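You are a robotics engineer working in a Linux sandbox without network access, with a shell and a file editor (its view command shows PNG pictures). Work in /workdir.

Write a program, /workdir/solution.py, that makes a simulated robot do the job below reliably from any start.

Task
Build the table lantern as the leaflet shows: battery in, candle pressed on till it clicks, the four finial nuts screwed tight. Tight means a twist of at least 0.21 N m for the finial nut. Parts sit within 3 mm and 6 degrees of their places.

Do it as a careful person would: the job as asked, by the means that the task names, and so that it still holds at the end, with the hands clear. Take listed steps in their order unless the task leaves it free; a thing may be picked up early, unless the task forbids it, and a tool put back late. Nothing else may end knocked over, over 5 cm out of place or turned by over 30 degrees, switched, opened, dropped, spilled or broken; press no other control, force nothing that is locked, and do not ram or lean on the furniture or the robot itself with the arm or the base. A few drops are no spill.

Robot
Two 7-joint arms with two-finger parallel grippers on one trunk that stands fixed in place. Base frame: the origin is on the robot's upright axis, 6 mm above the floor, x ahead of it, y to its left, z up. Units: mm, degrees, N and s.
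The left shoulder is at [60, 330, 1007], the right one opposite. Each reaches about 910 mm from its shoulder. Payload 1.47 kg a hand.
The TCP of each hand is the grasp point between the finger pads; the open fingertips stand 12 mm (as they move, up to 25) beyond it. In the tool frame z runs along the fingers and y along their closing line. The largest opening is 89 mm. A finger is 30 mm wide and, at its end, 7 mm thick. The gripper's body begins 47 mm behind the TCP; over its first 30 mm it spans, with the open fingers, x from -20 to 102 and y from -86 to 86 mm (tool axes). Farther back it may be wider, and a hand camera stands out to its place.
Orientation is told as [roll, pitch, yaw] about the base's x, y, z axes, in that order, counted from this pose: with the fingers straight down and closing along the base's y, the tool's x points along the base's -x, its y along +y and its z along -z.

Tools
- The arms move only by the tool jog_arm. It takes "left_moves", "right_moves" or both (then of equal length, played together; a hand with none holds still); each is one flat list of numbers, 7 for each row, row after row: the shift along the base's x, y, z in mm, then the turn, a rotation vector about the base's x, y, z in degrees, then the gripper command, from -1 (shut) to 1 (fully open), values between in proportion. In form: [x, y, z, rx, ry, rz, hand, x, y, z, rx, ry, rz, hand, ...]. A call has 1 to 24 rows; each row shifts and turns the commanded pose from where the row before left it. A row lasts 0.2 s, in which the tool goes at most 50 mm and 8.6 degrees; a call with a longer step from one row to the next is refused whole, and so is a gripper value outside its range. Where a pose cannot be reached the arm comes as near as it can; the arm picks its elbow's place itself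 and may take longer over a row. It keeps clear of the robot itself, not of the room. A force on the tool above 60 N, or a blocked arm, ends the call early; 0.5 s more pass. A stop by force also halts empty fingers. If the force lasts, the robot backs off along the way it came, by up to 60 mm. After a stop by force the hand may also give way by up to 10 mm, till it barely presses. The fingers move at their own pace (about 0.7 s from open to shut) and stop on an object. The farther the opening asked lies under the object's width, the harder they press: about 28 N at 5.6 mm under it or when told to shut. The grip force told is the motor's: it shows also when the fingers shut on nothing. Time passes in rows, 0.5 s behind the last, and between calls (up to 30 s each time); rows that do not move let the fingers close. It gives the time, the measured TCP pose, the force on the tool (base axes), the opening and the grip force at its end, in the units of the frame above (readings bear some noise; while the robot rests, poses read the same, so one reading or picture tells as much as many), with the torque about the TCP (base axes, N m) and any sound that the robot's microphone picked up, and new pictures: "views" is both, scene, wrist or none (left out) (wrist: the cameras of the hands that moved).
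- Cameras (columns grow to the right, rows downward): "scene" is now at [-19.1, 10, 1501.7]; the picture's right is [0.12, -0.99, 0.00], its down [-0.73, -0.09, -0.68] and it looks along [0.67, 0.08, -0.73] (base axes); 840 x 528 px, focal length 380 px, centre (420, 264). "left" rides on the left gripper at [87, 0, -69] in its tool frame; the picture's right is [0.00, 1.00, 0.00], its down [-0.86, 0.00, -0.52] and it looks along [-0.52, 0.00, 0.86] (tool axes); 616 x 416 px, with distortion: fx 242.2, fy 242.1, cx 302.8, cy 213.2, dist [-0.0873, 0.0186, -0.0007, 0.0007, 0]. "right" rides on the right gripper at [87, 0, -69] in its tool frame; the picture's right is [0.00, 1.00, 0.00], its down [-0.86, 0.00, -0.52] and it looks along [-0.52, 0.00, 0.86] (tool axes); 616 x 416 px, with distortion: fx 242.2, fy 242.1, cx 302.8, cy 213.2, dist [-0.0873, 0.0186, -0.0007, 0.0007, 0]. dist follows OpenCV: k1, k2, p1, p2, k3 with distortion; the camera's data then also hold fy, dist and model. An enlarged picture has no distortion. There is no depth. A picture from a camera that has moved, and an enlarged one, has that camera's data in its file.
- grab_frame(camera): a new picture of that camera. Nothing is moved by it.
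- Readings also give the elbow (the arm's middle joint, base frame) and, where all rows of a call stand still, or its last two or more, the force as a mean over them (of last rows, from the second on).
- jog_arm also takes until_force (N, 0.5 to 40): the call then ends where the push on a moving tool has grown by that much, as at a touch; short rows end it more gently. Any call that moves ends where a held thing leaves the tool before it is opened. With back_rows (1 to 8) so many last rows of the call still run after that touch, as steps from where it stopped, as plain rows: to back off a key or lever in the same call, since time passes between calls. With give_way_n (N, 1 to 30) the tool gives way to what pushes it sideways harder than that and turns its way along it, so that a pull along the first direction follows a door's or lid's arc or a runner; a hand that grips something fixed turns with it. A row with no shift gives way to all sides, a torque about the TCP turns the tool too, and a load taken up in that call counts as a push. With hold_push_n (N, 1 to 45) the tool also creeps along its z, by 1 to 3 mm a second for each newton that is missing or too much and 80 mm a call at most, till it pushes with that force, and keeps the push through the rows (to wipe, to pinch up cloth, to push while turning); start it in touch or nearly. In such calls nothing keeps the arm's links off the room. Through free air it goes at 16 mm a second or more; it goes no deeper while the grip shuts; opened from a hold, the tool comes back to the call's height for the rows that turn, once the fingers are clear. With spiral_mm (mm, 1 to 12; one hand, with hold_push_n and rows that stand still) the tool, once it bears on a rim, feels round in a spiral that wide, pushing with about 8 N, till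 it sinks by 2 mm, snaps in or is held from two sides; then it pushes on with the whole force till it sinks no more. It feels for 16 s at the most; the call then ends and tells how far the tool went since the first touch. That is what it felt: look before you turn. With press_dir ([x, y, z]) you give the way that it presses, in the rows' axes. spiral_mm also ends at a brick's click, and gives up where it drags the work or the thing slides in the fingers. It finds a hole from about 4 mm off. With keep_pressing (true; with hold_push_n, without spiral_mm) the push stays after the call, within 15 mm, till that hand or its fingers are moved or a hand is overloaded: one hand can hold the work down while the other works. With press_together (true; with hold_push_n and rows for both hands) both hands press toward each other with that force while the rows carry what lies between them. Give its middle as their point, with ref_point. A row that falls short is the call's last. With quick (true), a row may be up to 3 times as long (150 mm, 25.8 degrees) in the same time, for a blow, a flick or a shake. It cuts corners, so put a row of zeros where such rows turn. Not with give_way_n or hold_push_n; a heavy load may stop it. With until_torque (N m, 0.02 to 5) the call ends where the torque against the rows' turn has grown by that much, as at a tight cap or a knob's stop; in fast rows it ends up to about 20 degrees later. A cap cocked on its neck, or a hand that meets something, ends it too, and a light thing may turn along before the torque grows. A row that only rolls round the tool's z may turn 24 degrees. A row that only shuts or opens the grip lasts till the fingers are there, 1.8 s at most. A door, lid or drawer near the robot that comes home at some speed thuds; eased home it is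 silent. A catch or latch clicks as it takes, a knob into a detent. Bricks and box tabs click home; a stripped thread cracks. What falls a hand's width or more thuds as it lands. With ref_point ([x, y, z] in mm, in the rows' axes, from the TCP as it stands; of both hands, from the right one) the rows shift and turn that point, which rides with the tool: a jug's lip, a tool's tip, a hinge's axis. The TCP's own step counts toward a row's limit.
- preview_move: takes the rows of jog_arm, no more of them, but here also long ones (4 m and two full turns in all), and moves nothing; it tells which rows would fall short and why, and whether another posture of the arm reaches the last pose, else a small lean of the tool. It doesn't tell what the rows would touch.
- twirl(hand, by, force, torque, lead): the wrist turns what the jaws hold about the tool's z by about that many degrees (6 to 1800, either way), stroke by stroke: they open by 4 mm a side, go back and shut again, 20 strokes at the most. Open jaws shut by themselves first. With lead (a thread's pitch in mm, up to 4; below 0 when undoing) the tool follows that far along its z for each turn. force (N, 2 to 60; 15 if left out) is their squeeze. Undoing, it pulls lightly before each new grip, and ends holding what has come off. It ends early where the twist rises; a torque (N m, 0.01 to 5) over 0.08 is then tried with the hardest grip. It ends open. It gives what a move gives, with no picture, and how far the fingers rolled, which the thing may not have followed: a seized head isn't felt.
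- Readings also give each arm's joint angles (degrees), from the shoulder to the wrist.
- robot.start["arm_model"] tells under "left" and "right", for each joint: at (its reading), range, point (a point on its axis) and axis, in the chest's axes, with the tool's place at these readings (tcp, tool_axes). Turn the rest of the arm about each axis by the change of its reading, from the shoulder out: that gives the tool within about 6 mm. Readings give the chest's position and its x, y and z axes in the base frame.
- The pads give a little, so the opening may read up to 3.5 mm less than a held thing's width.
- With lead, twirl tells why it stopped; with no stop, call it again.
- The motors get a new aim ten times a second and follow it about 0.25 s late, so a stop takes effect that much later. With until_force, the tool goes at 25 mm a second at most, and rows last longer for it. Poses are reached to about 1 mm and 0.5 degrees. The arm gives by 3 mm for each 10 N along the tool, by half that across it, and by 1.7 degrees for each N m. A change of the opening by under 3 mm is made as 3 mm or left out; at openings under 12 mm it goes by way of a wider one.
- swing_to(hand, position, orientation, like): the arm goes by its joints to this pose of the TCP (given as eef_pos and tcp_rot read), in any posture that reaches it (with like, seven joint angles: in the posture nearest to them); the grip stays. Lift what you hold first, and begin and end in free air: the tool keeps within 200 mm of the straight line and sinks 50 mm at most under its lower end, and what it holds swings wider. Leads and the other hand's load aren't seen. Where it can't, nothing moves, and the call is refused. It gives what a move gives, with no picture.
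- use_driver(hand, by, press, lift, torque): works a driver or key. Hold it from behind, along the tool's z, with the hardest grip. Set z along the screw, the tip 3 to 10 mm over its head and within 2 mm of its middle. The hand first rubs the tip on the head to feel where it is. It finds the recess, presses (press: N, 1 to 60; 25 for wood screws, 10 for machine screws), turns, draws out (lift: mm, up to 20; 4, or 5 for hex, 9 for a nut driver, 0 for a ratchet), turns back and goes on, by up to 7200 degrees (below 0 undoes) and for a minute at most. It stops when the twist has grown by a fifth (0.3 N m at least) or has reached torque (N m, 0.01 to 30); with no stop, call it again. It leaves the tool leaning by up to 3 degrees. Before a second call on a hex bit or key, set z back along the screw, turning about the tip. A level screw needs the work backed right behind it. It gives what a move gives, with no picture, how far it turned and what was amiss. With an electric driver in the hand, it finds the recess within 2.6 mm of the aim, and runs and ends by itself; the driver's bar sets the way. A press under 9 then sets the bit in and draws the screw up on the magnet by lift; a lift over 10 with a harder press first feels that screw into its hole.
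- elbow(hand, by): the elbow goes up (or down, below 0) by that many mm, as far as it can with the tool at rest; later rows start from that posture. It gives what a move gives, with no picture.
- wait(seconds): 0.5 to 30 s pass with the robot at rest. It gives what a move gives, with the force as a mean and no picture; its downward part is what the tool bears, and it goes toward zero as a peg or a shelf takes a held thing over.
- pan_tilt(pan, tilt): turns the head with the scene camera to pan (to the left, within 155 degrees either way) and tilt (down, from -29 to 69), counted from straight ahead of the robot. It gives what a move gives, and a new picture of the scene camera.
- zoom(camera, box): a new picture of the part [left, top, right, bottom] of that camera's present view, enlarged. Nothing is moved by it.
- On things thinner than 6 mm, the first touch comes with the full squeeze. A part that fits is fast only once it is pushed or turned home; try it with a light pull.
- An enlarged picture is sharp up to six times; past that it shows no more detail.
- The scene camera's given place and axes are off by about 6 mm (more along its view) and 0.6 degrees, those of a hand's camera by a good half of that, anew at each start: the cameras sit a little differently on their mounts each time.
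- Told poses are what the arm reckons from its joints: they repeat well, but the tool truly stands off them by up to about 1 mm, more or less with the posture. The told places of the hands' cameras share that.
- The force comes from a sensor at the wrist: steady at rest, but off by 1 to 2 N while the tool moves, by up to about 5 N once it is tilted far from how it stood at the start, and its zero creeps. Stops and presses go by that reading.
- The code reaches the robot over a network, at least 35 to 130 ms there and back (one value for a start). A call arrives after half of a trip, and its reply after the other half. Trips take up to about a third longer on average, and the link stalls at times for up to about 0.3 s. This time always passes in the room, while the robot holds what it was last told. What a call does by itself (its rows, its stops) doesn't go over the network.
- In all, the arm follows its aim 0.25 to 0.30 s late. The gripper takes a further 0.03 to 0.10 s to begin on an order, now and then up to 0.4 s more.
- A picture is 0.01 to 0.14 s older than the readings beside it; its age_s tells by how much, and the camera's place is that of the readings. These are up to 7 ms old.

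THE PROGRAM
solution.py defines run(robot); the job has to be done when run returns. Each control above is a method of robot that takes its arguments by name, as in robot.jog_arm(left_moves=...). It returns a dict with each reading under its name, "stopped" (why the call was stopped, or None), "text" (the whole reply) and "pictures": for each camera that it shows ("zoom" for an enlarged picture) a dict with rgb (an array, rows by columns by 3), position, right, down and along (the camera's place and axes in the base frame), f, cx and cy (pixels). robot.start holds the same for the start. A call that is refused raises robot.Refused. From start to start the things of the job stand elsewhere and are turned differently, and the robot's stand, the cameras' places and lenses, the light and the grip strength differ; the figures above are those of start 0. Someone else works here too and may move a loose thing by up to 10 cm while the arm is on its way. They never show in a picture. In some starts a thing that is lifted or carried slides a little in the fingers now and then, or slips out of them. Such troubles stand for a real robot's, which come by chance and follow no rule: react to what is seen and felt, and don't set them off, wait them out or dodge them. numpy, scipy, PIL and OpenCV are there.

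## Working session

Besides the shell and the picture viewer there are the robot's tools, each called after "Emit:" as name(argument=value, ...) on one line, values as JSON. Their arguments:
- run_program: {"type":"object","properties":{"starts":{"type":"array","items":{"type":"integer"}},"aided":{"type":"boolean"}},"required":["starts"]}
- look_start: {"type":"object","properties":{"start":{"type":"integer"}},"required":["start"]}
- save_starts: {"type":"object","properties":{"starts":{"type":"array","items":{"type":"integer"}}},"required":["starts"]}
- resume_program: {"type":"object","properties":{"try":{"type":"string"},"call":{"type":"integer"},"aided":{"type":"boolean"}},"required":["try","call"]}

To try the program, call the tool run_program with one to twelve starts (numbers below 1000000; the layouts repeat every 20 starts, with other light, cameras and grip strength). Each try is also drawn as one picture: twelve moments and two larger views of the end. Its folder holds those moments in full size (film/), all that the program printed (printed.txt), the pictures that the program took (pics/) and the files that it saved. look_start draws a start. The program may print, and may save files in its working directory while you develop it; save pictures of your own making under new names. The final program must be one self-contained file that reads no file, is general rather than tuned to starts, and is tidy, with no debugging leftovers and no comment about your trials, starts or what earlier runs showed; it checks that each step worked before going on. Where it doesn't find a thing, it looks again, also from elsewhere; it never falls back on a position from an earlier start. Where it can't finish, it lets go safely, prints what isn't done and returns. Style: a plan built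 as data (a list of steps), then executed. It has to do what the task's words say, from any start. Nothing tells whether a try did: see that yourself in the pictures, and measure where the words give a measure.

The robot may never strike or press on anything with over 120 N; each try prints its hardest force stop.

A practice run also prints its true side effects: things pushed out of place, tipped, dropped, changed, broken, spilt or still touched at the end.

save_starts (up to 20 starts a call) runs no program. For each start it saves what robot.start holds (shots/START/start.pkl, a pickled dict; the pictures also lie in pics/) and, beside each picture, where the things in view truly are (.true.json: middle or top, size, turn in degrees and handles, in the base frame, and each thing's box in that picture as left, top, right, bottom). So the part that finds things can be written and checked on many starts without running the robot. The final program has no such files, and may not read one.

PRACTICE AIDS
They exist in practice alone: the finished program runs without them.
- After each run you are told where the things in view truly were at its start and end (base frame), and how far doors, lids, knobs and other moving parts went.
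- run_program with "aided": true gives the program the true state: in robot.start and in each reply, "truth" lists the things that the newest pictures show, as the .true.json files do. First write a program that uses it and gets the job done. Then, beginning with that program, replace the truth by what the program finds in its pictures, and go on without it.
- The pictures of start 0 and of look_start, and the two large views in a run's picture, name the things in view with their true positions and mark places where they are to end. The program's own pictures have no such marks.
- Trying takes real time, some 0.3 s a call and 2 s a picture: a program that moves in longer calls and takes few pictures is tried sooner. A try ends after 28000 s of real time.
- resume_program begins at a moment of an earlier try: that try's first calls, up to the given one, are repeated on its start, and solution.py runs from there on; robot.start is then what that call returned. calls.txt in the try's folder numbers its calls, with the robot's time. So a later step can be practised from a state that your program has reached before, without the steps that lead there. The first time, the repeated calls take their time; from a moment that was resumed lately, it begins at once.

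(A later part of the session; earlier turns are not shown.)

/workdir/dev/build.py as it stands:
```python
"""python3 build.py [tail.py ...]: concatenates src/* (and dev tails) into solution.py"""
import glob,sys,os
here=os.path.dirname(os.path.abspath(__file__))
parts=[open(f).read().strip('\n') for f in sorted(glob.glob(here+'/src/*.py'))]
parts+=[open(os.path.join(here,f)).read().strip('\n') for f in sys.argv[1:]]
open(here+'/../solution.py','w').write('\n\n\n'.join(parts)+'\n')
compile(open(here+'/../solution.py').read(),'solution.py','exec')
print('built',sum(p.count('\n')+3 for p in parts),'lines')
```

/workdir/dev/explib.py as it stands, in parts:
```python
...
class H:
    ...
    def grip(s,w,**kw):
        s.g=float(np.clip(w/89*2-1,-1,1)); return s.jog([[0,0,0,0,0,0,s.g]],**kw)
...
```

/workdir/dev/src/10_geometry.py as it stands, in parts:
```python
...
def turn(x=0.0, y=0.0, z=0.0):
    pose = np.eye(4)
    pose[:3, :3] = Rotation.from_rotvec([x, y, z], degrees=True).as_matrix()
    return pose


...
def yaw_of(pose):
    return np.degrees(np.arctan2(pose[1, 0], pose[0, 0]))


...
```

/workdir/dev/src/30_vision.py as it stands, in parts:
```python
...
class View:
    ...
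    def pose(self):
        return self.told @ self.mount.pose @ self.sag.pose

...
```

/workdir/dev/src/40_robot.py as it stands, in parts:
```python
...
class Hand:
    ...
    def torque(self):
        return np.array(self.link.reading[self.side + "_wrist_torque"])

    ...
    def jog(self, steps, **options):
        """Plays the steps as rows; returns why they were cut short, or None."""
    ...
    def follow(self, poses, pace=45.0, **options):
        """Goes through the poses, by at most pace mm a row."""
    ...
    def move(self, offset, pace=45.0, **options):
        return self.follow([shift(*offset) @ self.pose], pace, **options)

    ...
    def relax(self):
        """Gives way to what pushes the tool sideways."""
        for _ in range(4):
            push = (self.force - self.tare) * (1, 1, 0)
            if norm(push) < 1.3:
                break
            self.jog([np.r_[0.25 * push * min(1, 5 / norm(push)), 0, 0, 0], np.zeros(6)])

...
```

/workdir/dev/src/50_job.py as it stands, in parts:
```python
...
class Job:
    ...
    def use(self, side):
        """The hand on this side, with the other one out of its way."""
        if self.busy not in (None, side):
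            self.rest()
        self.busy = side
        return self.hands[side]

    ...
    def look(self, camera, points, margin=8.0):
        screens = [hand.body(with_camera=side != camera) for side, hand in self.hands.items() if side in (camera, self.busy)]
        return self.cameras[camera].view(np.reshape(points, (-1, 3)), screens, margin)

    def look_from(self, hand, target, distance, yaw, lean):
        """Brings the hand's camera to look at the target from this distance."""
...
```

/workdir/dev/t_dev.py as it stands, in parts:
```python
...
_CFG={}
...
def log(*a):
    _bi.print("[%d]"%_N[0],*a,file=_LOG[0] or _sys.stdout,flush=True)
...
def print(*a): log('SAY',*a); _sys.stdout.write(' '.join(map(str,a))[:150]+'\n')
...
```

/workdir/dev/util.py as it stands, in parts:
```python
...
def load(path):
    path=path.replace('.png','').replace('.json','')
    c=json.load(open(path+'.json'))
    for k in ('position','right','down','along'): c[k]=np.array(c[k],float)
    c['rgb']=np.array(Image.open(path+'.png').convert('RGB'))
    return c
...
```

```bash
cd /workdir; python3 - <<'E'
import pickle
f=open('/workdir/runs/024_start4/rec.pkl','rb'); i=0
try:
    while True:
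        name,kw,r=pickle.load(f)
        if i in (0,1,4,70,72): print(i,name,[(t['name'],t['centre'],t['yaw']) for t in r.get('truth',[]) if t['centre'][2]>900 or 'nut' in t['name']])
        if name=='jog_arm' and i>48: print(i,r['left_tcp_rot'],r['left_joint angles'][-1],r['left_wrist_torque'],r['left_contact_force'],r['left_grip_width'])
        i+=1
except EOFError: pass
E
```

```text
0 start [('top frame', [583.0, 36.0, 913.0], -86.0)]
1 grab_frame [('top frame', [583.0, 36.0, 913.0], -86.0)]
4 grab_frame [('top frame', [583.0, 36.0, 913.0], -86.0)]
49 [-0.2, -1.6, -50.6] -175.1 [-0.22, -0.12, 0.01] [4.0, -3.2, 1.0] 22.5
51 [-0.2, -1.7, -50.6] -175.0 [-0.17, -0.12, -0.01] [-1.0, 1.1, 0.7] 35.7
52 [-1.5, -0.2, 13.4] -111.0 [-0.19, -0.05, -0.01] [-0.5, 1.3, 1.0] 35.7
53 [-1.5, -0.2, 12.7] -111.7 [-0.07, -0.05, 0.01] [2.9, -3.8, 0.6] 23.1
54 [-0.4, -1.3, -50.8] -175.2 [-0.1, -0.14, 0.13] [1.4, 1.8, 0.9] 22.9
56 [-0.7, -1.7, -50.8] -174.9 [-0.13, -0.09, 0.0] [-0.8, 0.9, 1.0] 35.7
57 [-1.6, 1.0, 40.9] -83.3 [-0.15, -0.08, -0.01] [-0.7, 1.1, 0.7] 35.7
58 [-1.8, 1.0, 40.9] -83.5 [-0.15, -0.08, -0.01] [5.1, -4.2, 1.0] 22.9
59 [-0.8, -1.9, -50.8] -174.6 [-0.09, -0.13, 0.14] [-2.5, -4.3, 0.8] 22.5
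61 [-0.6, -1.7, -50.9] -174.7 [-0.16, -0.07, -0.01] [-0.7, 1.0, 0.8] 35.9
62 [-2.0, 0.4, 41.2] -82.5 [-0.11, -0.1, 0.0] [-0.9, 0.8, 0.7] 35.9
63 [-2.2, 0.4, 41.2] -82.7 [-0.14, -0.07, -0.01] [5.6, -4.3, 1.4] 22.9
64 [-0.1, -2.6, -51.0] -174.5 [-0.18, -0.19, 0.02] [4.9, -5.7, 1.8] 22.9
66 [0.0, -2.7, -51.2] -174.7 [-0.16, -0.07, -0.01] [-0.7, 1.0, 0.9] 35.7
67 [-2.6, 1.1, 49.0] -74.3 [-0.17, -0.07, 0.0] [-0.6, 1.1, 0.8] 35.7
68 [-2.6, 1.1, 49.0] -74.5 [-0.14, -0.03, 0.0] [4.1, -2.6, 1.2] 23.1
69 [-1.2, -3.0, -51.1] -173.9 [-0.28, 0.03, 0.11] [-4.4, -5.9, 2.2] 22.5
70 grab_frame [('top frame', [579.0, 36.0, 915.0], -90.0)]
71 [-1.0, -3.3, -51.1] -173.6 [-0.17, -0.06, -0.01] [-0.6, 1.2, 0.8] 35.9
72 grab_frame [('top frame', [579.0, 32.0, 913.0], -90.0)]
```

```bash
cd /workdir; cat > dev/c.py <<'E'
def _exp(job):
    h=job.use('left'); h.asked=36
    def ang():
        job.look('scene',h.pose[:3,3]-(0,0,15),30); r=job.link.reading
        d={t['name']:t['yaw'] for t in r['truth'] if t['centre'][2]>900 or 'base' in t['name']}
        return d
    log(ang())
    h.follow([h.pose@turn(z=-130)]); h.jog([np.zeros(6)]*2)
    t0=h.torque[2]; h.grip(0); h.relax()
    h.follow([h.pose@turn(z=-36)]); log('back',ang())
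    for i in range(30):
        h.jog([np.r_[0,0,0,3*h.pose[:3,2]],np.zeros(6),np.zeros(6)])
        log('X',i,round(yaw_of(h.pose),1),round(h.torque[2]-t0,3),h.force,ang())
    for per,n,q in ((8,8,0),(23,4,0),(23,4,0),(25,4,1)):
        h.grip(36); h.follow([h.pose@turn(z=-per*n)]); h.grip(0); h.relax()
        s=h.jog([np.r_[0,0,0,per*h.pose[:3,2]]]*n,**({'quick':True} if q else {}))
        log('Y',per,q,s,round(h.torque[2]-t0,3),ang(),job.link.sounds)
    h.grip(36); log('Z',ang())
_CFG.update(state="/workdir/runs/023_start4/state_18.pkl",until=0,pre=_exp)
E
cd dev; python3 build.py t_dev.py c.py
```

```text
built 1593 lines
```

Emit:
resume_program(try="023_start4", call=685, aided=true)

```text
start 4: the program ran to its end; ended at 1157 s after 95 calls; force stops 0; side effects: none; picture: runs/025_start4/film.png
truly, at the start (base frame, mm): lantern base middle [761.0, 54.0, 836.0], turned -77.0 degrees; lantern battery middle [776.0, 360.0, 763.0], turned -85.0 degrees; grooved post middle [625.0, 302.0, 822.0], turned -85.0 degrees; skirt board middle [592.0, -154.0, 770.0], turned -95.0 degrees; lattice panel middle [581.0, -278.0, 802.0], turned -95.0 degrees; grooved post middle [631.0, 237.0, 822.0], turned -85.0 degrees; skirt board middle [642.0, -159.0, 770.0], turned -95.0 degrees; lattice panel middle [631.0, -282.0, 802.0], turned -95.0 degrees; grooved post middle [561.0, 296.0, 822.0], turned -85.0 degrees; skirt board middle [692.0, -163.0, 770.0], turned -95.0 degrees; lattice panel middle [681.0, -286.0, 802.0], turned -95.0 degrees; grooved post middle [566.0, 231.0, 822.0], turned -85.0 degrees; skirt board middle [741.0, -167.0, 770.0], turned -95.0 degrees; lattice panel middle [731.0, -291.0, 802.0], turned -95.0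 degrees; top frame middle [596.0, 408.0, 765.0], turned -85.0 degrees; lantern roof middle [743.0, 445.0, 774.0], turned -85.0 degrees
truly, at the end (base frame, mm): lantern base middle [583.0, 35.0, 836.0], turned -87.0 degrees; grooved post middle [529.0, 84.0, 838.0], turned -87.0 degrees; skirt board middle [635.0, 38.0, 790.0], turned 93.0 degrees; lattice panel middle [635.0, 38.0, 858.0], turned -87.0 degrees; grooved post middle [534.0, -19.0, 838.0], turned -88.0 degrees; skirt board middle [581.0, 87.0, 790.0], turned -177.0 degrees; lattice panel middle [581.0, 87.0, 858.0], turned -177.0 degrees; grooved post middle [632.0, 90.0, 838.0], turned -87.0 degrees; skirt board middle [585.0, -17.0, 790.0], turned -177.0 degrees; lattice panel middle [586.0, -16.0, 858.0], turned -177.0 degrees; grooved post middle [638.0, -14.0, 838.0], turned -88.0 degrees; skirt board middle [531.0, 32.0, 790.0], turned 93.0 degrees; lattice panel middle [532.0, 32.0, 858.0], turned -87.0 degrees; top frame middle [583.0, 35.0, 913.0], turned -87.0 degrees; lantern roof middle [743.0, 445.0, 774.0], turned -85.0 degrees; electric candle middle [583.0, 35.0, 811.0], turned -87.0 degrees
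The lantern is built.
```

```bash
cd /workdir; grep -v '\] *\. ' runs/025_start4/log.txt | cut -c1-200
```

```text
[660] {'lantern base': -86.0, 'top frame': -86.0}
[666] back {'lantern base': -86.0, 'top frame': -86.0}
[668] X 0 -33.7 -0.01 [-0.8  1.   0.9] {'lantern base': -86.0, 'top frame': -86.0}
[670] X 1 -36.4 0.0 [-0.9  1.2  1.2] {'lantern base': -86.0, 'top frame': -86.0}
[672] X 2 -39.7 -0.01 [-0.9  1.3  0.8] {'lantern base': -86.0, 'top frame': -86.0}
[674] X 3 -42.5 0.0 [-0.8  1.2  1. ] {'lantern base': -86.0, 'top frame': -86.0}
[676] X 4 -45.6 -0.02 [-0.9  1.3  1.1] {'lantern base': -86.0, 'top frame': -86.0}
[678] X 5 -48.5 0.0 [-0.8  1.5  1. ] {'lantern base': -86.0, 'top frame': -86.0}
[680] X 6 -51.6 -0.01 [-0.4  1.6  1. ] {'lantern base': -86.0, 'top frame': -86.0}
[682] X 7 -54.5 0.01 [-0.3  1.3  1.1] {'lantern base': -86.0, 'top frame': -86.0}
[684] X 8 -57.2 0.02 [-0.8  1.   1. ] {'lantern base': -86.0, 'top frame': -86.0}
[686] X 9 -60.6 0.0 [-1.6  1.5  0.9] {'lantern base': -86.0, 'top frame': -86.0}
[688] X 10 -63.5 -0.01 [-0.9  1.   0.9] {'lantern base': -86.0, 'top frame': -86.0}
[690] X 11 -66.4 0.08 [-0.5  1.2  1.1] {'lantern base': -86.0, 'top frame': -86.0}
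[692] X 12 -69.2 0.1 [-0.4  1.2  0.8] {'lantern base': -86.0, 'top frame': -86.0}
[694] X 13 -72.3 0.04 [-1.2  1.4  1.1] {'lantern base': -86.0, 'top frame': -86.0}
[696] X 14 -75.6 -0.03 [-1.2  1.2  0.7] {'lantern base': -86.0, 'top frame': -86.0}
[698] X 15 -78.4 0.07 [-1.3  0.7  0.8] {'lantern base': -86.0, 'top frame': -86.0}
[700] X 16 -81.6 0.06 [-1.6  1.9  1. ] {'lantern base': -86.0, 'top frame': -86.0}
[702] X 17 -84.3 0.09 [-1.1  1.5  1.1] {'lantern base': -86.0, 'top frame': -86.0}
[704] X 18 -87.5 0.15 [-0.4  0.9  0.8] {'lantern base': -86.0, 'top frame': -86.0}
[706] X 19 -90.1 0.13 [-1.   1.6  1.3] {'lantern base': -86.0, 'top frame': -86.0}
[708] X 20 -93.3 0.16 [0.1 1.  0.9] {'lantern base': -86.0, 'top frame': -86.0}
[710] X 21 -96.2 0.21 [-0.2  0.4  1.1] {'lantern base': -86.0, 'top frame': -86.0}
[712] X 22 -99.2 0.23 [-1.6  2.   1.9] {'lantern base': -86.0, 'top frame': -86.0}
[714] X 23 -102.2 0.17 [-1.7  3.6  1.6] {'lantern base': -86.0, 'top frame': -86.0}
[716] X 24 -105.4 0.15 [-0.5  1.7  1.1] {'lantern base': -86.0, 'top frame': -86.0}
[718] X 25 -108.3 0.2 [-0.9  1.3  1.1] {'lantern base': -86.0, 'top frame': -86.0}
[720] X 26 -111.3 0.2 [-0.8  2.1  2.1] {'lantern base': -86.0, 'top frame': -86.0}
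[722] X 27 -114.0 0.17 [0.3 0.3 1. ] {'lantern base': -86.0, 'top frame': -86.0}
[724] X 28 -117.0 0.22 [0.8 0.4 1. ] {'lantern base': -86.0, 'top frame': -86.0}
[726] X 29 -120.2 0.16 [-0.2  1.4  1.5] {'lantern base': -86.0, 'top frame': -86.0}
[731] Y 8 0 None 0.17 {'lantern base': -86.0, 'top frame': -86.0} []
[738] Y 23 0 None 0.19 {'lantern base': -87.0, 'top frame': -87.0} []
[746] Y 23 0 None 0.16 {'lantern base': -87.0, 'top frame': -87.0} []
[752] Y 25 1 None 0.18 {'lantern base': -87.0, 'top frame': -87.0} []
[754] Z {'lantern base': -87.0, 'top frame': -87.0}
[754] SAY The lantern is built.
[754] END t 1157.0 cpu 4 real 279
```

```bash
cd /workdir; cat > dev/c.py <<'E'
def _exp(job):
    h=job.use('left'); h.asked=36
    def ang(r=None):
        r=r or job.link('grab_frame',camera='scene')
        return {t['name'][-4:]:t['yaw'] for t in r['truth'] if t['centre'][2]>900 or 'base' in t['name']}
    for tilt in range(6,20):
        a=ang(job.link('pan_tilt',pan=0,tilt=tilt)); log(tilt,a)
        if len(a)>1: break
    h.follow([h.pose@turn(z=-130)]); h.jog([np.zeros(6)]*2)
    t0=h.torque[2]; h.grip(0); h.relax()
    h.follow([h.pose@turn(z=-12)]); log('back',ang())
    for i in range(26):
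        h.jog([np.r_[0,0,0,3*h.pose[:3,2]],np.zeros(6),np.zeros(6)])
        log('X',i,round(yaw_of(h.pose),1),round(h.torque[2]-t0,3),h.force,ang())
    for per,n,q in ((8,8,0),(23,4,0),(23,4,0),(25,4,1)):
        h.grip(36); h.follow([h.pose@turn(z=-per*n)]); h.grip(0); h.relax()
        s=h.jog([np.r_[0,0,0,per*h.pose[:3,2]]]*n,**({'quick':True} if q else {}))
        log('Y',per,q,s,round(h.torque[2]-t0,3),ang(),job.link.sounds)
    for i in range(12):
        h.jog([np.r_[0,0,0,-3*h.pose[:3,2]],np.zeros(6),np.zeros(6)])
        log('B',i,round(yaw_of(h.pose),1),round(h.torque[2]-t0,3),h.force,ang())
    h.grip(36); log('Z',ang())
_CFG.update(state="/workdir/runs/023_start4/state_18.pkl",until=0,pre=_exp)
E
cd dev; python3 build.py t_dev.py c.py
```

```text
built 1597 lines
```

Emit:
resume_program(try="023_start4", call=685, aided=true)

```text
start 4: the program ran to its end; ended at 1180 s after 123 calls; force stops 0; side effects: none; picture: runs/026_start4/film.png
truly, at the start (base frame, mm): lantern base middle [761.0, 54.0, 836.0], turned -77.0 degrees; lantern battery middle [776.0, 360.0, 763.0], turned -85.0 degrees; grooved post middle [625.0, 302.0, 822.0], turned -85.0 degrees; skirt board middle [592.0, -154.0, 770.0], turned -95.0 degrees; lattice panel middle [581.0, -278.0, 802.0], turned -95.0 degrees; grooved post middle [631.0, 237.0, 822.0], turned -85.0 degrees; skirt board middle [642.0, -159.0, 770.0], turned -95.0 degrees; lattice panel middle [631.0, -282.0, 802.0], turned -95.0 degrees; grooved post middle [561.0, 296.0, 822.0], turned -85.0 degrees; skirt board middle [692.0, -163.0, 770.0], turned -95.0 degrees; lattice panel middle [681.0, -286.0, 802.0], turned -95.0 degrees; grooved post middle [566.0, 231.0, 822.0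], turned -85.0 degrees; skirt board middle [741.0, -167.0, 770.0], turned -95.0 degrees; lattice panel middle [731.0, -291.0, 802.0], turned -95.0 degrees; top frame middle [596.0, 408.0, 765.0], turned -85.0 degrees; lantern roof middle [743.0, 445.0, 774.0], turned -85.0 degrees
truly, at the end (base frame, mm): lantern base middle [580.0, 31.0, 836.0], turned -90.0 degrees; grooved post middle [528.0, 83.0, 838.0], turned -90.0 degrees; skirt board middle [631.0, 31.0, 790.0], turned 90.0 degrees; lattice panel middle [631.0, 30.0, 858.0], turned -90.0 degrees; grooved post middle [528.0, -21.0, 838.0], turned -91.0 degrees; skirt board middle [580.0, 83.0, 790.0], turned -180.0 degrees; lattice panel middle [581.0, 83.0, 858.0], turned 180.0 degrees; grooved post middle [632.0, 82.0, 838.0], turned -90.0 degrees; skirt board middle [579.0, -21.0, 790.0], turned 180.0 degrees; lattice panel middle [580.0, -21.0, 858.0], turned 180.0 degrees; grooved post middle [631.0, -21.0, 838.0], turned -92.0 degrees; top frame middle [580.0, 30.0, 913.0], turned -90.0 degrees; electric candle middle [580.0, 31.0, 811.0], turned -90.0 degrees; finial nut middle [707.0, 284.0, 767.0], turned -85.0 degrees; finial nut middle [632.0, -22.0, 933.0], turned -127.0 degrees; finial nut middle [767.0, 289.0, 767.0], turned -85.0 degrees
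The lantern is built.
```

```bash
cd /workdir; grep -v '\] *\. ' runs/026_start4/log.txt | cut -c1-200
```

```text
[660] 6 {'base': -86.0, 'rame': -86.0}
[669] back {'base': -86.0, 'rame': -86.0}
[671] X 0 -57.5 0.05 [-0.6  1.1  1. ] {'base': -86.0, 'rame': -86.0}
[673] X 1 -60.4 0.01 [-0.5  0.7  1. ] {'base': -86.0, 'rame': -86.0}
[675] X 2 -63.6 0.0 [-1.1  1.   0.9] {'base': -86.0, 'rame': -86.0}
[677] X 3 -66.6 0.07 [-0.6  1.2  1. ] {'base': -86.0, 'rame': -86.0}
[679] X 4 -69.6 0.11 [-0.7  1.3  1.1] {'base': -86.0, 'rame': -86.0}
[681] X 5 -72.5 0.05 [-1.4  1.6  1.3] {'base': -86.0, 'rame': -86.0}
[683] X 6 -75.2 0.11 [-0.4  0.9  1.1] {'base': -86.0, 'rame': -86.0}
[685] X 7 -78.3 0.08 [-0.4  1.1  0.7] {'base': -86.0, 'rame': -86.0}
[687] X 8 -81.4 0.12 [-0.7  1.2  1. ] {'base': -86.0, 'rame': -86.0}
[689] X 9 -84.3 0.11 [-0.8  1.5  1. ] {'base': -86.0, 'rame': -86.0}
[691] X 10 -87.3 0.08 [-1.5  1.8  1.3] {'base': -86.0, 'rame': -86.0}
[693] X 11 -90.2 0.16 [-0.6  1.1  1. ] {'base': -86.0, 'rame': -86.0}
[695] X 12 -93.3 0.17 [-1.4  1.8  1. ] {'base': -86.0, 'rame': -86.0}
[697] X 13 -96.3 0.2 [0.6 0.6 0.9] {'base': -86.0, 'rame': -86.0}
[699] X 14 -99.2 0.21 [-2.3  1.4  1.1] {'base': -86.0, 'rame': -86.0}
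[701] X 15 -102.2 0.18 [-0.6  0.7  0.9] {'base': -86.0, 'rame': -86.0}
[703] X 16 -105.2 0.22 [-1.2  1.8  1.5] {'base': -86.0, 'rame': -86.0}
[705] X 17 -108.0 0.17 [0.2 0.6 0.8] {'base': -86.0, 'rame': -86.0}
[707] X 18 -111.2 0.21 [-0.1  0.4  1. ] {'base': -86.0, 'rame': -86.0}
[709] X 19 -114.0 0.19 [-0.5  1.7  1.7] {'base': -86.0, 'rame': -86.0}
[711] X 20 -117.2 0.21 [-1.5  1.4  1.6] {'base': -86.0, 'rame': -86.0}
[713] X 21 -120.3 0.17 [0.5 0.1 0.9] {'base': -86.0, 'rame': -86.0}
[715] X 22 -123.5 0.13 [1.5 0.6 0.8] {'base': -86.0, 'rame': -86.0}
[717] X 23 -126.5 0.08 [0.  1.7 1.8] {'base': -86.0, 'rame': -86.0}
[719] X 24 -129.3 0.04 [ 0.3 -0.2  0.9] {'base': -86.0, 'rame': -86.0}
[721] X 25 -132.3 0.1 [1.5 0.  0.9] {'base': -86.0, 'rame': -86.0}
[730] Y 8 0 None 0.11 {'base': -87.0, 'rame': -87.0} []
[738] Y 23 0 None 0.12 {'base': -88.0, 'rame': -88.0} []
[747] Y 23 0 None 0.14 {'base': -89.0, 'rame': -89.0} []
[756] Y 25 1 None 0.13 {'base': -90.0, 'rame': -90.0} []
[758] B 0 -130.3 -0.19 [ 2.5 -1.3  0.8] {'base': -90.0, 'rame': -90.0}
[760] B 1 -127.0 -0.14 [ 2.7 -0.8  1.2] {'base': -90.0, 'rame': -90.0}
[762] B 2 -124.0 -0.11 [0.7 0.8 1.5] {'base': -90.0, 'rame': -90.0}
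[764] B 3 -121.0 -0.06 [-0.1  1.2  1.3] {'base': -90.0, 'rame': -90.0}
[766] B 4 -118.2 -0.07 [ 0.  -0.1  0.9] {'base': -90.0, 'rame': -90.0}
[768] B 5 -114.9 -0.1 [-2.8  0.7  1.9] {'base': -90.0, 'rame': -90.0}
[770] B 6 -112.1 -0.14 [-4.6  2.4  1.8] {'base': -90.0, 'rame': -90.0}
[772] B 7 -109.1 -0.11 [-3.5  1.5  1.5] {'base': -90.0, 'rame': -90.0}
[774] B 8 -106.0 -0.14 [-4.1  2.4  1.6] {'base': -90.0, 'rame': -90.0}
[776] B 9 -103.1 -0.16 [-3.   1.   1.4] {'base': -90.0, 'rame': -90.0}
[778] B 10 -100.1 -0.18 [-4.2  2.2  1.7] {'base': -90.0, 'rame': -90.0}
[780] B 11 -97.5 -0.26 [-5.2  3.6  2. ] {'base': -90.0, 'rame': -90.0}
[782] Z {'base': -90.0, 'rame': -90.0}
[782] SAY The lantern is built.
[782] END t 1180.2 cpu 3 real 357
```

```bash
cd /workdir; cat > dev/c.py <<'E'
def _exp(job):
    h=job.use('left'); h.asked=36
    job.link('pan_tilt',pan=0,tilt=6)
    h.move((0,0,50)); r=job.link('grab_frame',camera='left'); log([(t['name'],t['centre'],t['yaw']) for t in r['truth']])
    job.look('left',h.pose[:3,3]-(0,0,65),10); r=job.link.reading; log([(t['name'],t['centre'],t['yaw']) for t in r['truth']])
_CFG.update(state="/workdir/runs/023_start4/state_18.pkl",until=0,pre=_exp)
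E
cd dev; python3 build.py t_dev.py c.py
```

```text
built 1580 lines
```

Emit:
resume_program(try="023_start4", call=685, aided=true)

```text
start 4: the program ran to its end; ended at 1074 s after 4 calls; force stops 0; side effects: none; picture: runs/027_start4/film.png
truly, at the start (base frame, mm): lantern base middle [761.0, 54.0, 836.0], turned -77.0 degrees; lantern battery middle [776.0, 360.0, 763.0], turned -85.0 degrees; grooved post middle [625.0, 302.0, 822.0], turned -85.0 degrees; skirt board middle [592.0, -154.0, 770.0], turned -95.0 degrees; lattice panel middle [581.0, -278.0, 802.0], turned -95.0 degrees; grooved post middle [631.0, 237.0, 822.0], turned -85.0 degrees; skirt board middle [642.0, -159.0, 770.0], turned -95.0 degrees; lattice panel middle [631.0, -282.0, 802.0], turned -95.0 degrees; grooved post middle [561.0, 296.0, 822.0], turned -85.0 degrees; skirt board middle [692.0, -163.0, 770.0], turned -95.0 degrees; lattice panel middle [681.0, -286.0, 802.0], turned -95.0 degrees; grooved post middle [566.0, 231.0, 822.0], turned -85.0 degrees; skirt board middle [741.0, -167.0, 770.0], turned -95.0 degrees; lattice panel middle [731.0, -291.0, 802.0], turned -95.0 degrees; top frame middle [596.0, 408.0, 765.0], turned -85.0 degrees; lantern roof middle [743.0, 445.0, 774.0], turned -85.0 degrees
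truly, at the end (base frame, mm): lantern base middle [584.0, 36.0, 836.0], turned -86.0 degrees; grooved post middle [529.0, 85.0, 838.0], turned -86.0 degrees; skirt board middle [635.0, 40.0, 790.0], turned 94.0 degrees; lattice panel middle [635.0, 40.0, 858.0], turned -86.0 degrees; grooved post middle [535.0, -19.0, 838.0], turned -87.0 degrees; skirt board middle [580.0, 88.0, 790.0], turned -176.0 degrees; lattice panel middle [581.0, 89.0, 858.0], turned -176.0 degrees; grooved post middle [632.0, 92.0, 838.0], turned -86.0 degrees; skirt board middle [587.0, -15.0, 790.0], turned -176.0 degrees; lattice panel middle [587.0, -15.0, 858.0], turned -176.0 degrees; grooved post middle [639.0, -12.0, 838.0], turned -87.0 degrees; skirt board middle [532.0, 32.0, 790.0], turned 94.0 degrees; lattice panel middle [532.0, 33.0, 858.0], turned -86.0 degrees; top frame middle [583.0, 36.0, 913.0], turned -86.0 degrees; lantern roof middle [743.0, 445.0, 774.0], turned -85.0 degrees; electric candle middle [584.0, 36.0, 811.0], turned -86.0 degrees
The lantern is built.
```

```bash
cd /workdir; grep -v '\] *\. ' runs/027_start4/log.txt | cut -c1-1200
```

```text
[662] [('lantern base', [584.0, 36.0, 836.0], -86.0), ('grooved post', [529.0, 85.0, 838.0], -86.0), ('skirt board', [635.0, 40.0, 790.0], 94.0), ('lattice panel', [635.0, 40.0, 858.0], -86.0), ('grooved post', [535.0, -19.0, 838.0], -87.0), ('skirt board', [580.0, 88.0, 790.0], -176.0), ('lattice panel', [581.0, 89.0, 858.0], -176.0), ('grooved post', [632.0, 92.0, 838.0], -86.0), ('skirt board', [587.0, -15.0, 790.0], -176.0), ('lattice panel', [587.0, -15.0, 858.0], -176.0), ('grooved post', [639.0, -12.0, 838.0], -87.0), ('skirt board', [532.0, 32.0, 790.0], 94.0), ('lattice panel', [532.0, 33.0, 858.0], -86.0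), ('top frame', [583.0, 36.0, 913.0], -86.0), ('lantern roof', [743.0, 445.0, 774.0], -85.0), ('electric candle', [584.0, 36.0, 811.0], -86.0)]
[663] [('lantern base', [584.0, 36.0, 836.0], -86.0), ('grooved post', [529.0, 85.0, 838.0], -86.0), ('skirt board', [635.0, 40.0, 790.0], 94.0), ('lattice panel', [635.0, 40.0, 858.0], -86.0), ('grooved post', [535.0, -19.0, 838.0], -87.0), ('skirt board', [580.0, 88.0, 790.0], -176.0), ('lattice panel', [581.0, 89.0, 858.0], -176.0), ('grooved post', [632.0, 92.0, 838.0], -86.0), ('skirt board', [587.0, -15.0, 790.0], -176.0), ('lattice panel', [587.0, -15.0, 858.0], -176.0), ('grooved post', [639.0, -12.0, 838.0], -87.0), ('skirt board', [532.0, 32.0, 790.0], 94.0), ('lattice panel', [532.0, 33.0, 858.0], -86.0), ('top frame', [583.0, 36.0, 913.0], -86.0), ('lantern roof', [743.0, 445.0, 774.0], -85.0), ('electric candle', [584.0, 36.0, 811.0], -86.0)]
[663] SAY The lantern is built.
[663] END t 1074.1 cpu 1 real 4
```

```bash
cd /workdir; cat > dev/c.py <<'E'
def _exp(job):
    h=job.use('left'); h.asked=36
    R=job.hands['right']
    nut=h.pose[:3,3]-(0,0,15)
    cam=job.cameras['right'].seat
    def ang():
        r=job.link('grab_frame',camera='right')
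        return len(r['truth']),{t['name'][-4:]:t['yaw'] for t in r['truth'] if t['centre'][2]>900 or 'base' in t['name']}
    job.look_from(R,nut,330,60,100); log(ang())
    for k in range(12):
        a=ang()
        if ' nut' in a[1]: break
        R.follow([R.pose@turn(y=5)]); log(a)
    log('start',ang())
    h.follow([h.pose@turn(z=-130)]); h.jog([np.zeros(6)]*2)
    t0=h.torque[2]; h.grip(0); h.relax()
    h.follow([h.pose@turn(z=-12)]); log('back',ang())
    for i in range(22):
        h.jog([np.r_[0,0,0,3*h.pose[:3,2]],np.zeros(6),np.zeros(6)])
        log('X',i,round(yaw_of(h.pose),1),round(h.torque[2]-t0,3),ang())
    for per,n,q in ((8,8,0),(23,4,0),(25,4,1)):
        h.grip(36); h.follow([h.pose@turn(z=-per*n)]); h.grip(0); h.relax()
        s=h.jog([np.r_[0,0,0,per*h.pose[:3,2]]]*n,**({'quick':True} if q else {}))
        log('Y',per,q,s,round(h.torque[2]-t0,3),ang(),job.link.sounds)
_CFG.update(state="/workdir/runs/023_start4/state_18.pkl",until=0,pre=_exp)
E
cd dev; python3 build.py t_dev.py c.py
```

```text
built 1599 lines
```

Emit:
resume_program(try="023_start4", call=685, aided=true)

```text
start 4: the program ran to its end; ended at 1154 s after 98 calls; force stops 0; side effects: lantern finial1 is still touched; picture: runs/028_start4/film.png
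truly, at the start (base frame, mm): lantern base middle [761.0, 54.0, 836.0], turned -77.0 degrees; lantern battery middle [776.0, 360.0, 763.0], turned -85.0 degrees; grooved post middle [625.0, 302.0, 822.0], turned -85.0 degrees; skirt board middle [592.0, -154.0, 770.0], turned -95.0 degrees; lattice panel middle [581.0, -278.0, 802.0], turned -95.0 degrees; grooved post middle [631.0, 237.0, 822.0], turned -85.0 degrees; skirt board middle [642.0, -159.0, 770.0], turned -95.0 degrees; lattice panel middle [631.0, -282.0, 802.0], turned -95.0 degrees; grooved post middle [561.0, 296.0, 822.0], turned -85.0 degrees; skirt board middle [692.0, -163.0, 770.0], turned -95.0 degrees; lattice panel middle [681.0, -286.0, 802.0], turned -95.0 degrees; grooved post middle [566.0, 231.0, 822.0], turned -85.0 degrees; skirt board middle [741.0, -167.0, 770.0], turned -95.0 degrees; lattice panel middle [731.0, -291.0, 802.0], turned -95.0 degrees; top frame middle [596.0, 408.0, 765.0], turned -85.0 degrees; lantern roof middle [743.0, 445.0, 774.0], turned -85.0 degrees
truly, at the end (base frame, mm): lantern base middle [583.0, 35.0, 836.0], turned -87.0 degrees; grooved post middle [529.0, 84.0, 838.0], turned -86.0 degrees; skirt board middle [635.0, 39.0, 790.0], turned 93.0 degrees; lattice panel middle [635.0, 38.0, 858.0], turned -87.0 degrees; grooved post middle [535.0, -20.0, 838.0], turned -87.0 degrees; skirt board middle [581.0, 87.0, 790.0], turned -176.0 degrees; lattice panel middle [581.0, 88.0, 858.0], turned -177.0 degrees; grooved post middle [633.0, 90.0, 838.0], turned -87.0 degrees; skirt board middle [586.0, -16.0, 790.0], turned -176.0 degrees; grooved post middle [638.0, -13.0, 838.0], turned -88.0 degrees; skirt board middle [531.0, 32.0, 790.0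], turned 93.0 degrees; lattice panel middle [532.0, 32.0, 858.0], turned -87.0 degrees; top frame middle [583.0, 35.0, 913.0], turned -87.0 degrees; lantern roof middle [743.0, 445.0, 774.0], turned -85.0 degrees; electric candle middle [583.0, 35.0, 811.0], turned -86.0 degrees; finial nut middle [707.0, 284.0, 767.0], turned -85.0 degrees
The lantern is built.
```

```bash
cd /workdir; grep -v '\] *\. ' runs/028_start4/log.txt | cut -c1-200
```

```text
[662] (16, {'base': -86.0, 'rame': -86.0})
[664] (16, {'base': -86.0, 'rame': -86.0})
[666] (16, {'base': -86.0, 'rame': -86.0})
[668] (16, {'base': -86.0, 'rame': -86.0})
[670] (16, {'base': -86.0, 'rame': -86.0})
[672] (16, {'base': -86.0, 'rame': -86.0})
[674] (16, {'base': -86.0, 'rame': -86.0})
[676] (16, {'base': -86.0, 'rame': -86.0})
[678] (16, {'base': -86.0, 'rame': -86.0})
[680] (16, {'base': -86.0, 'rame': -86.0})
[682] (16, {'base': -86.0, 'rame': -86.0})
[684] (16, {'base': -86.0, 'rame': -86.0})
[686] (16, {'base': -86.0, 'rame': -86.0})
[687] start (16, {'base': -86.0, 'rame': -86.0})
[694] back (16, {'base': -86.0, 'rame': -86.0})
[696] X 0 -57.4 0.01 (16, {'base': -86.0, 'rame': -86.0})
[698] X 1 -60.3 0.02 (16, {'base': -86.0, 'rame': -86.0})
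[700] X 2 -63.5 0.06 (16, {'base': -86.0, 'rame': -86.0})
[702] X 3 -66.6 0.06 (16, {'base': -86.0, 'rame': -86.0})
[704] X 4 -69.4 0.05 (16, {'base': -86.0, 'rame': -86.0})
[706] X 5 -72.2 0.06 (16, {'base': -86.0, 'rame': -86.0})
[708] X 6 -75.3 0.06 (16, {'base': -86.0, 'rame': -86.0})
[710] X 7 -78.5 0.09 (16, {'base': -86.0, 'rame': -86.0})
[712] X 8 -81.3 0.09 (16, {'base': -86.0, 'rame': -86.0})
[714] X 9 -84.2 0.16 (16, {'base': -86.0, 'rame': -86.0})
[716] X 10 -87.1 0.12 (16, {'base': -86.0, 'rame': -86.0})
[718] X 11 -90.3 0.18 (16, {'base': -86.0, 'rame': -86.0})
[720] X 12 -93.1 0.21 (16, {'base': -86.0, 'rame': -86.0})
[722] X 13 -95.9 0.2 (16, {'base': -86.0, 'rame': -86.0})
[724] X 14 -98.9 0.25 (16, {'base': -86.0, 'rame': -86.0})
[726] X 15 -102.0 0.19 (16, {'base': -86.0, 'rame': -86.0})
[728] X 16 -105.2 0.22 (16, {'base': -86.0, 'rame': -86.0})
[730] X 17 -108.2 0.21 (16, {'base': -86.0, 'rame': -86.0})
[732] X 18 -111.2 0.24 (16, {'base': -86.0, 'rame': -86.0})
[734] X 19 -114.0 0.22 (16, {'base': -86.0, 'rame': -86.0})
[736] X 20 -117.1 0.16 (16, {'base': -86.0, 'rame': -86.0})
[738] X 21 -120.2 0.18 (16, {'base': -86.0, 'rame': -86.0})
[747] Y 8 0 None 0.23 (16, {'base': -86.0, 'rame': -86.0}) []
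[752] Y 23 0 None 0.23 (16, {'base': -86.0, 'rame': -86.0}) []
[757] Y 25 1 None 0.19 (16, {'base': -87.0, 'rame': -87.0}) []
[757] SAY The lantern is built.
[757] END t 1153.8 cpu 2 real 202
```

```bash
cd /workdir; cat > dev/c.py <<'E'
def _exp(job):
    h=job.use('left'); h.asked=36
    job.link('pan_tilt',pan=-120,tilt=-20)
    def ang():
        r=job.link('grab_frame',camera='left')
        return len(r['truth']),{t['name'][-4:]:t['yaw'] for t in r['truth'] if t['centre'][2]>900 or 'base' in t['name']}
    h.follow([h.pose@turn(z=-130)]); h.jog([np.zeros(6)]*2)
    a=ang(); log('start',a,[t['name'] for t in job.link.reading['truth']])
    if ' nut' not in a[1]: return
    t0=h.torque[2]; h.grip(0); h.relax()
    h.follow([h.pose@turn(z=-12)]); log('back',ang())
    for i in range(22):
        h.jog([np.r_[0,0,0,3*h.pose[:3,2]],np.zeros(6),np.zeros(6)])
        log('X',i,round(yaw_of(h.pose),1),round(h.torque[2]-t0,3),ang())
    for per,n,q in ((8,8,0),(23,4,0),(25,4,1)):
        h.grip(36); h.follow([h.pose@turn(z=-per*n)]); h.grip(0); h.relax()
        s=h.jog([np.r_[0,0,0,per*h.pose[:3,2]]]*n,**({'quick':True} if q else {}))
        log('Y',per,q,s,round(h.torque[2]-t0,3),ang(),job.link.sounds)
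_CFG.update(state="/workdir/runs/023_start4/state_18.pkl",until=0,pre=_exp)
E
cd dev; python3 build.py t_dev.py c.py
```

```text
built 1593 lines
```

Emit:
resume_program(try="023_start4", call=685, aided=true)

```text
start 4: the program ran to its end; ended at 1131 s after 67 calls; force stops 0; side effects: lantern finial1 is still touched; picture: runs/029_start4/film.png
truly, at the start (base frame, mm): lantern base middle [761.0, 54.0, 836.0], turned -77.0 degrees; lantern battery middle [776.0, 360.0, 763.0], turned -85.0 degrees; grooved post middle [625.0, 302.0, 822.0], turned -85.0 degrees; skirt board middle [592.0, -154.0, 770.0], turned -95.0 degrees; lattice panel middle [581.0, -278.0, 802.0], turned -95.0 degrees; grooved post middle [631.0, 237.0, 822.0], turned -85.0 degrees; skirt board middle [642.0, -159.0, 770.0], turned -95.0 degrees; lattice panel middle [631.0, -282.0, 802.0], turned -95.0 degrees; grooved post middle [561.0, 296.0, 822.0], turned -85.0 degrees; skirt board middle [692.0, -163.0, 770.0], turned -95.0 degrees; lattice panel middle [681.0, -286.0, 802.0], turned -95.0 degrees; grooved post middle [566.0, 231.0, 822.0], turned -85.0 degrees; skirt board middle [741.0, -167.0, 770.0], turned -95.0 degrees; lattice panel middle [731.0, -291.0, 802.0], turned -95.0 degrees; top frame middle [596.0, 408.0, 765.0], turned -85.0 degrees; lantern roof middle [743.0, 445.0, 774.0], turned -85.0 degrees
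truly, at the end (base frame, mm): lantern base middle [583.0, 36.0, 836.0], turned -86.0 degrees; grooved post middle [529.0, 84.0, 838.0], turned -86.0 degrees; grooved post middle [535.0, -19.0, 838.0], turned -87.0 degrees; lattice panel middle [581.0, 88.0, 858.0], turned -176.0 degrees; grooved post middle [632.0, 91.0, 838.0], turned -87.0 degrees; skirt board middle [586.0, -16.0, 790.0], turned -176.0 degrees; lattice panel middle [587.0, -15.0, 858.0], turned -176.0 degrees; grooved post middle [639.0, -13.0, 838.0], turned -88.0 degrees; skirt board middle [532.0, 32.0, 790.0], turned 94.0 degrees; lattice panel middle [532.0, 33.0, 858.0], turned -87.0 degrees; top frame middle [584.0, 35.0, 913.0], turned -86.0 degrees; finial nut middle [639.0, -13.0, 933.0], turned -126.0 degrees; finial nut middle [767.0, 289.0, 767.0], turned -85.0 degrees; finial nut middle [772.0, 230.0, 767.0], turned -85.0 degrees; panel rack middle [661.0, -222.0, 753.0], turned -95.0 degrees; lantern parts board middle [668.0, 336.0, 762.0], turned -85.0 degrees
The lantern is built.
```

```bash
cd /workdir; grep -v '\] *\. ' runs/029_start4/log.txt | cut -c1-400
```

```text
[663] start (16, {'base': -86.0, 'rame': -86.0, ' nut': -105.0}) ['lantern base', 'grooved post', 'skirt board', 'grooved post', 'lattice panel', 'grooved post', 'skirt board', 'lattice panel', 'grooved post', 'skirt board', 'lattice panel', 'top frame', 'lantern roof', 'finial nut', 'finial nut', 'finial nut']
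[667] back (16, {'base': -86.0, 'rame': -86.0, ' nut': -93.0})
[669] X 0 -57.3 -0.01 (16, {'base': -86.0, 'rame': -86.0, ' nut': -96.0})
[671] X 1 -60.5 0.0 (16, {'base': -86.0, 'rame': -86.0, ' nut': -99.0})
[673] X 2 -63.6 0.03 (16, {'base': -86.0, 'rame': -86.0, ' nut': -102.0})
[675] X 3 -66.5 0.03 (16, {'base': -86.0, 'rame': -86.0, ' nut': -105.0})
[677] X 4 -69.4 0.08 (16, {'base': -86.0, 'rame': -86.0, ' nut': -107.0})
[679] X 5 -72.5 0.12 (16, {'base': -86.0, 'rame': -86.0, ' nut': -110.0})
[681] X 6 -75.5 0.05 (16, {'base': -86.0, 'rame': -86.0, ' nut': -110.0})
[683] X 7 -78.6 0.09 (16, {'base': -86.0, 'rame': -86.0, ' nut': -110.0})
[685] X 8 -81.4 0.07 (16, {'base': -86.0, 'rame': -86.0, ' nut': -111.0})
[687] X 9 -84.4 0.11 (16, {'base': -86.0, 'rame': -86.0, ' nut': -112.0})
[689] X 10 -87.4 0.11 (16, {'base': -86.0, 'rame': -86.0, ' nut': -114.0})
[691] X 11 -90.3 0.17 (16, {'base': -86.0, 'rame': -86.0, ' nut': -116.0})
[693] X 12 -93.1 0.13 (16, {'base': -86.0, 'rame': -86.0, ' nut': -118.0})
[695] X 13 -96.1 0.22 (16, {'base': -86.0, 'rame': -86.0, ' nut': -120.0})
[697] X 14 -99.2 0.23 (16, {'base': -86.0, 'rame': -86.0, ' nut': -121.0})
[699] X 15 -102.2 0.16 (16, {'base': -86.0, 'rame': -86.0, ' nut': -121.0})
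[701] X 16 -105.2 0.2 (16, {'base': -86.0, 'rame': -86.0, ' nut': -121.0})
[703] X 17 -108.4 0.2 (16, {'base': -86.0, 'rame': -86.0, ' nut': -122.0})
[705] X 18 -111.1 0.23 (16, {'base': -86.0, 'rame': -86.0, ' nut': -122.0})
[707] X 19 -114.1 0.17 (16, {'base': -86.0, 'rame': -86.0, ' nut': -122.0})
[709] X 20 -117.3 0.2 (16, {'base': -86.0, 'rame': -86.0, ' nut': -122.0})
[711] X 21 -120.4 0.16 (16, {'base': -86.0, 'rame': -86.0, ' nut': -122.0})
[716] Y 8 0 None 0.15 (16, {'base': -86.0, 'rame': -86.0, ' nut': -123.0}) []
[721] Y 23 0 None 0.23 (16, {'base': -86.0, 'rame': -86.0, ' nut': -125.0}) []
[726] Y 25 1 None 0.16 (16, {'base': -86.0, 'rame': -86.0, ' nut': -126.0}) []
[726] SAY The lantern is built.
[726] END t 1130.9 cpu 1 real 167
```

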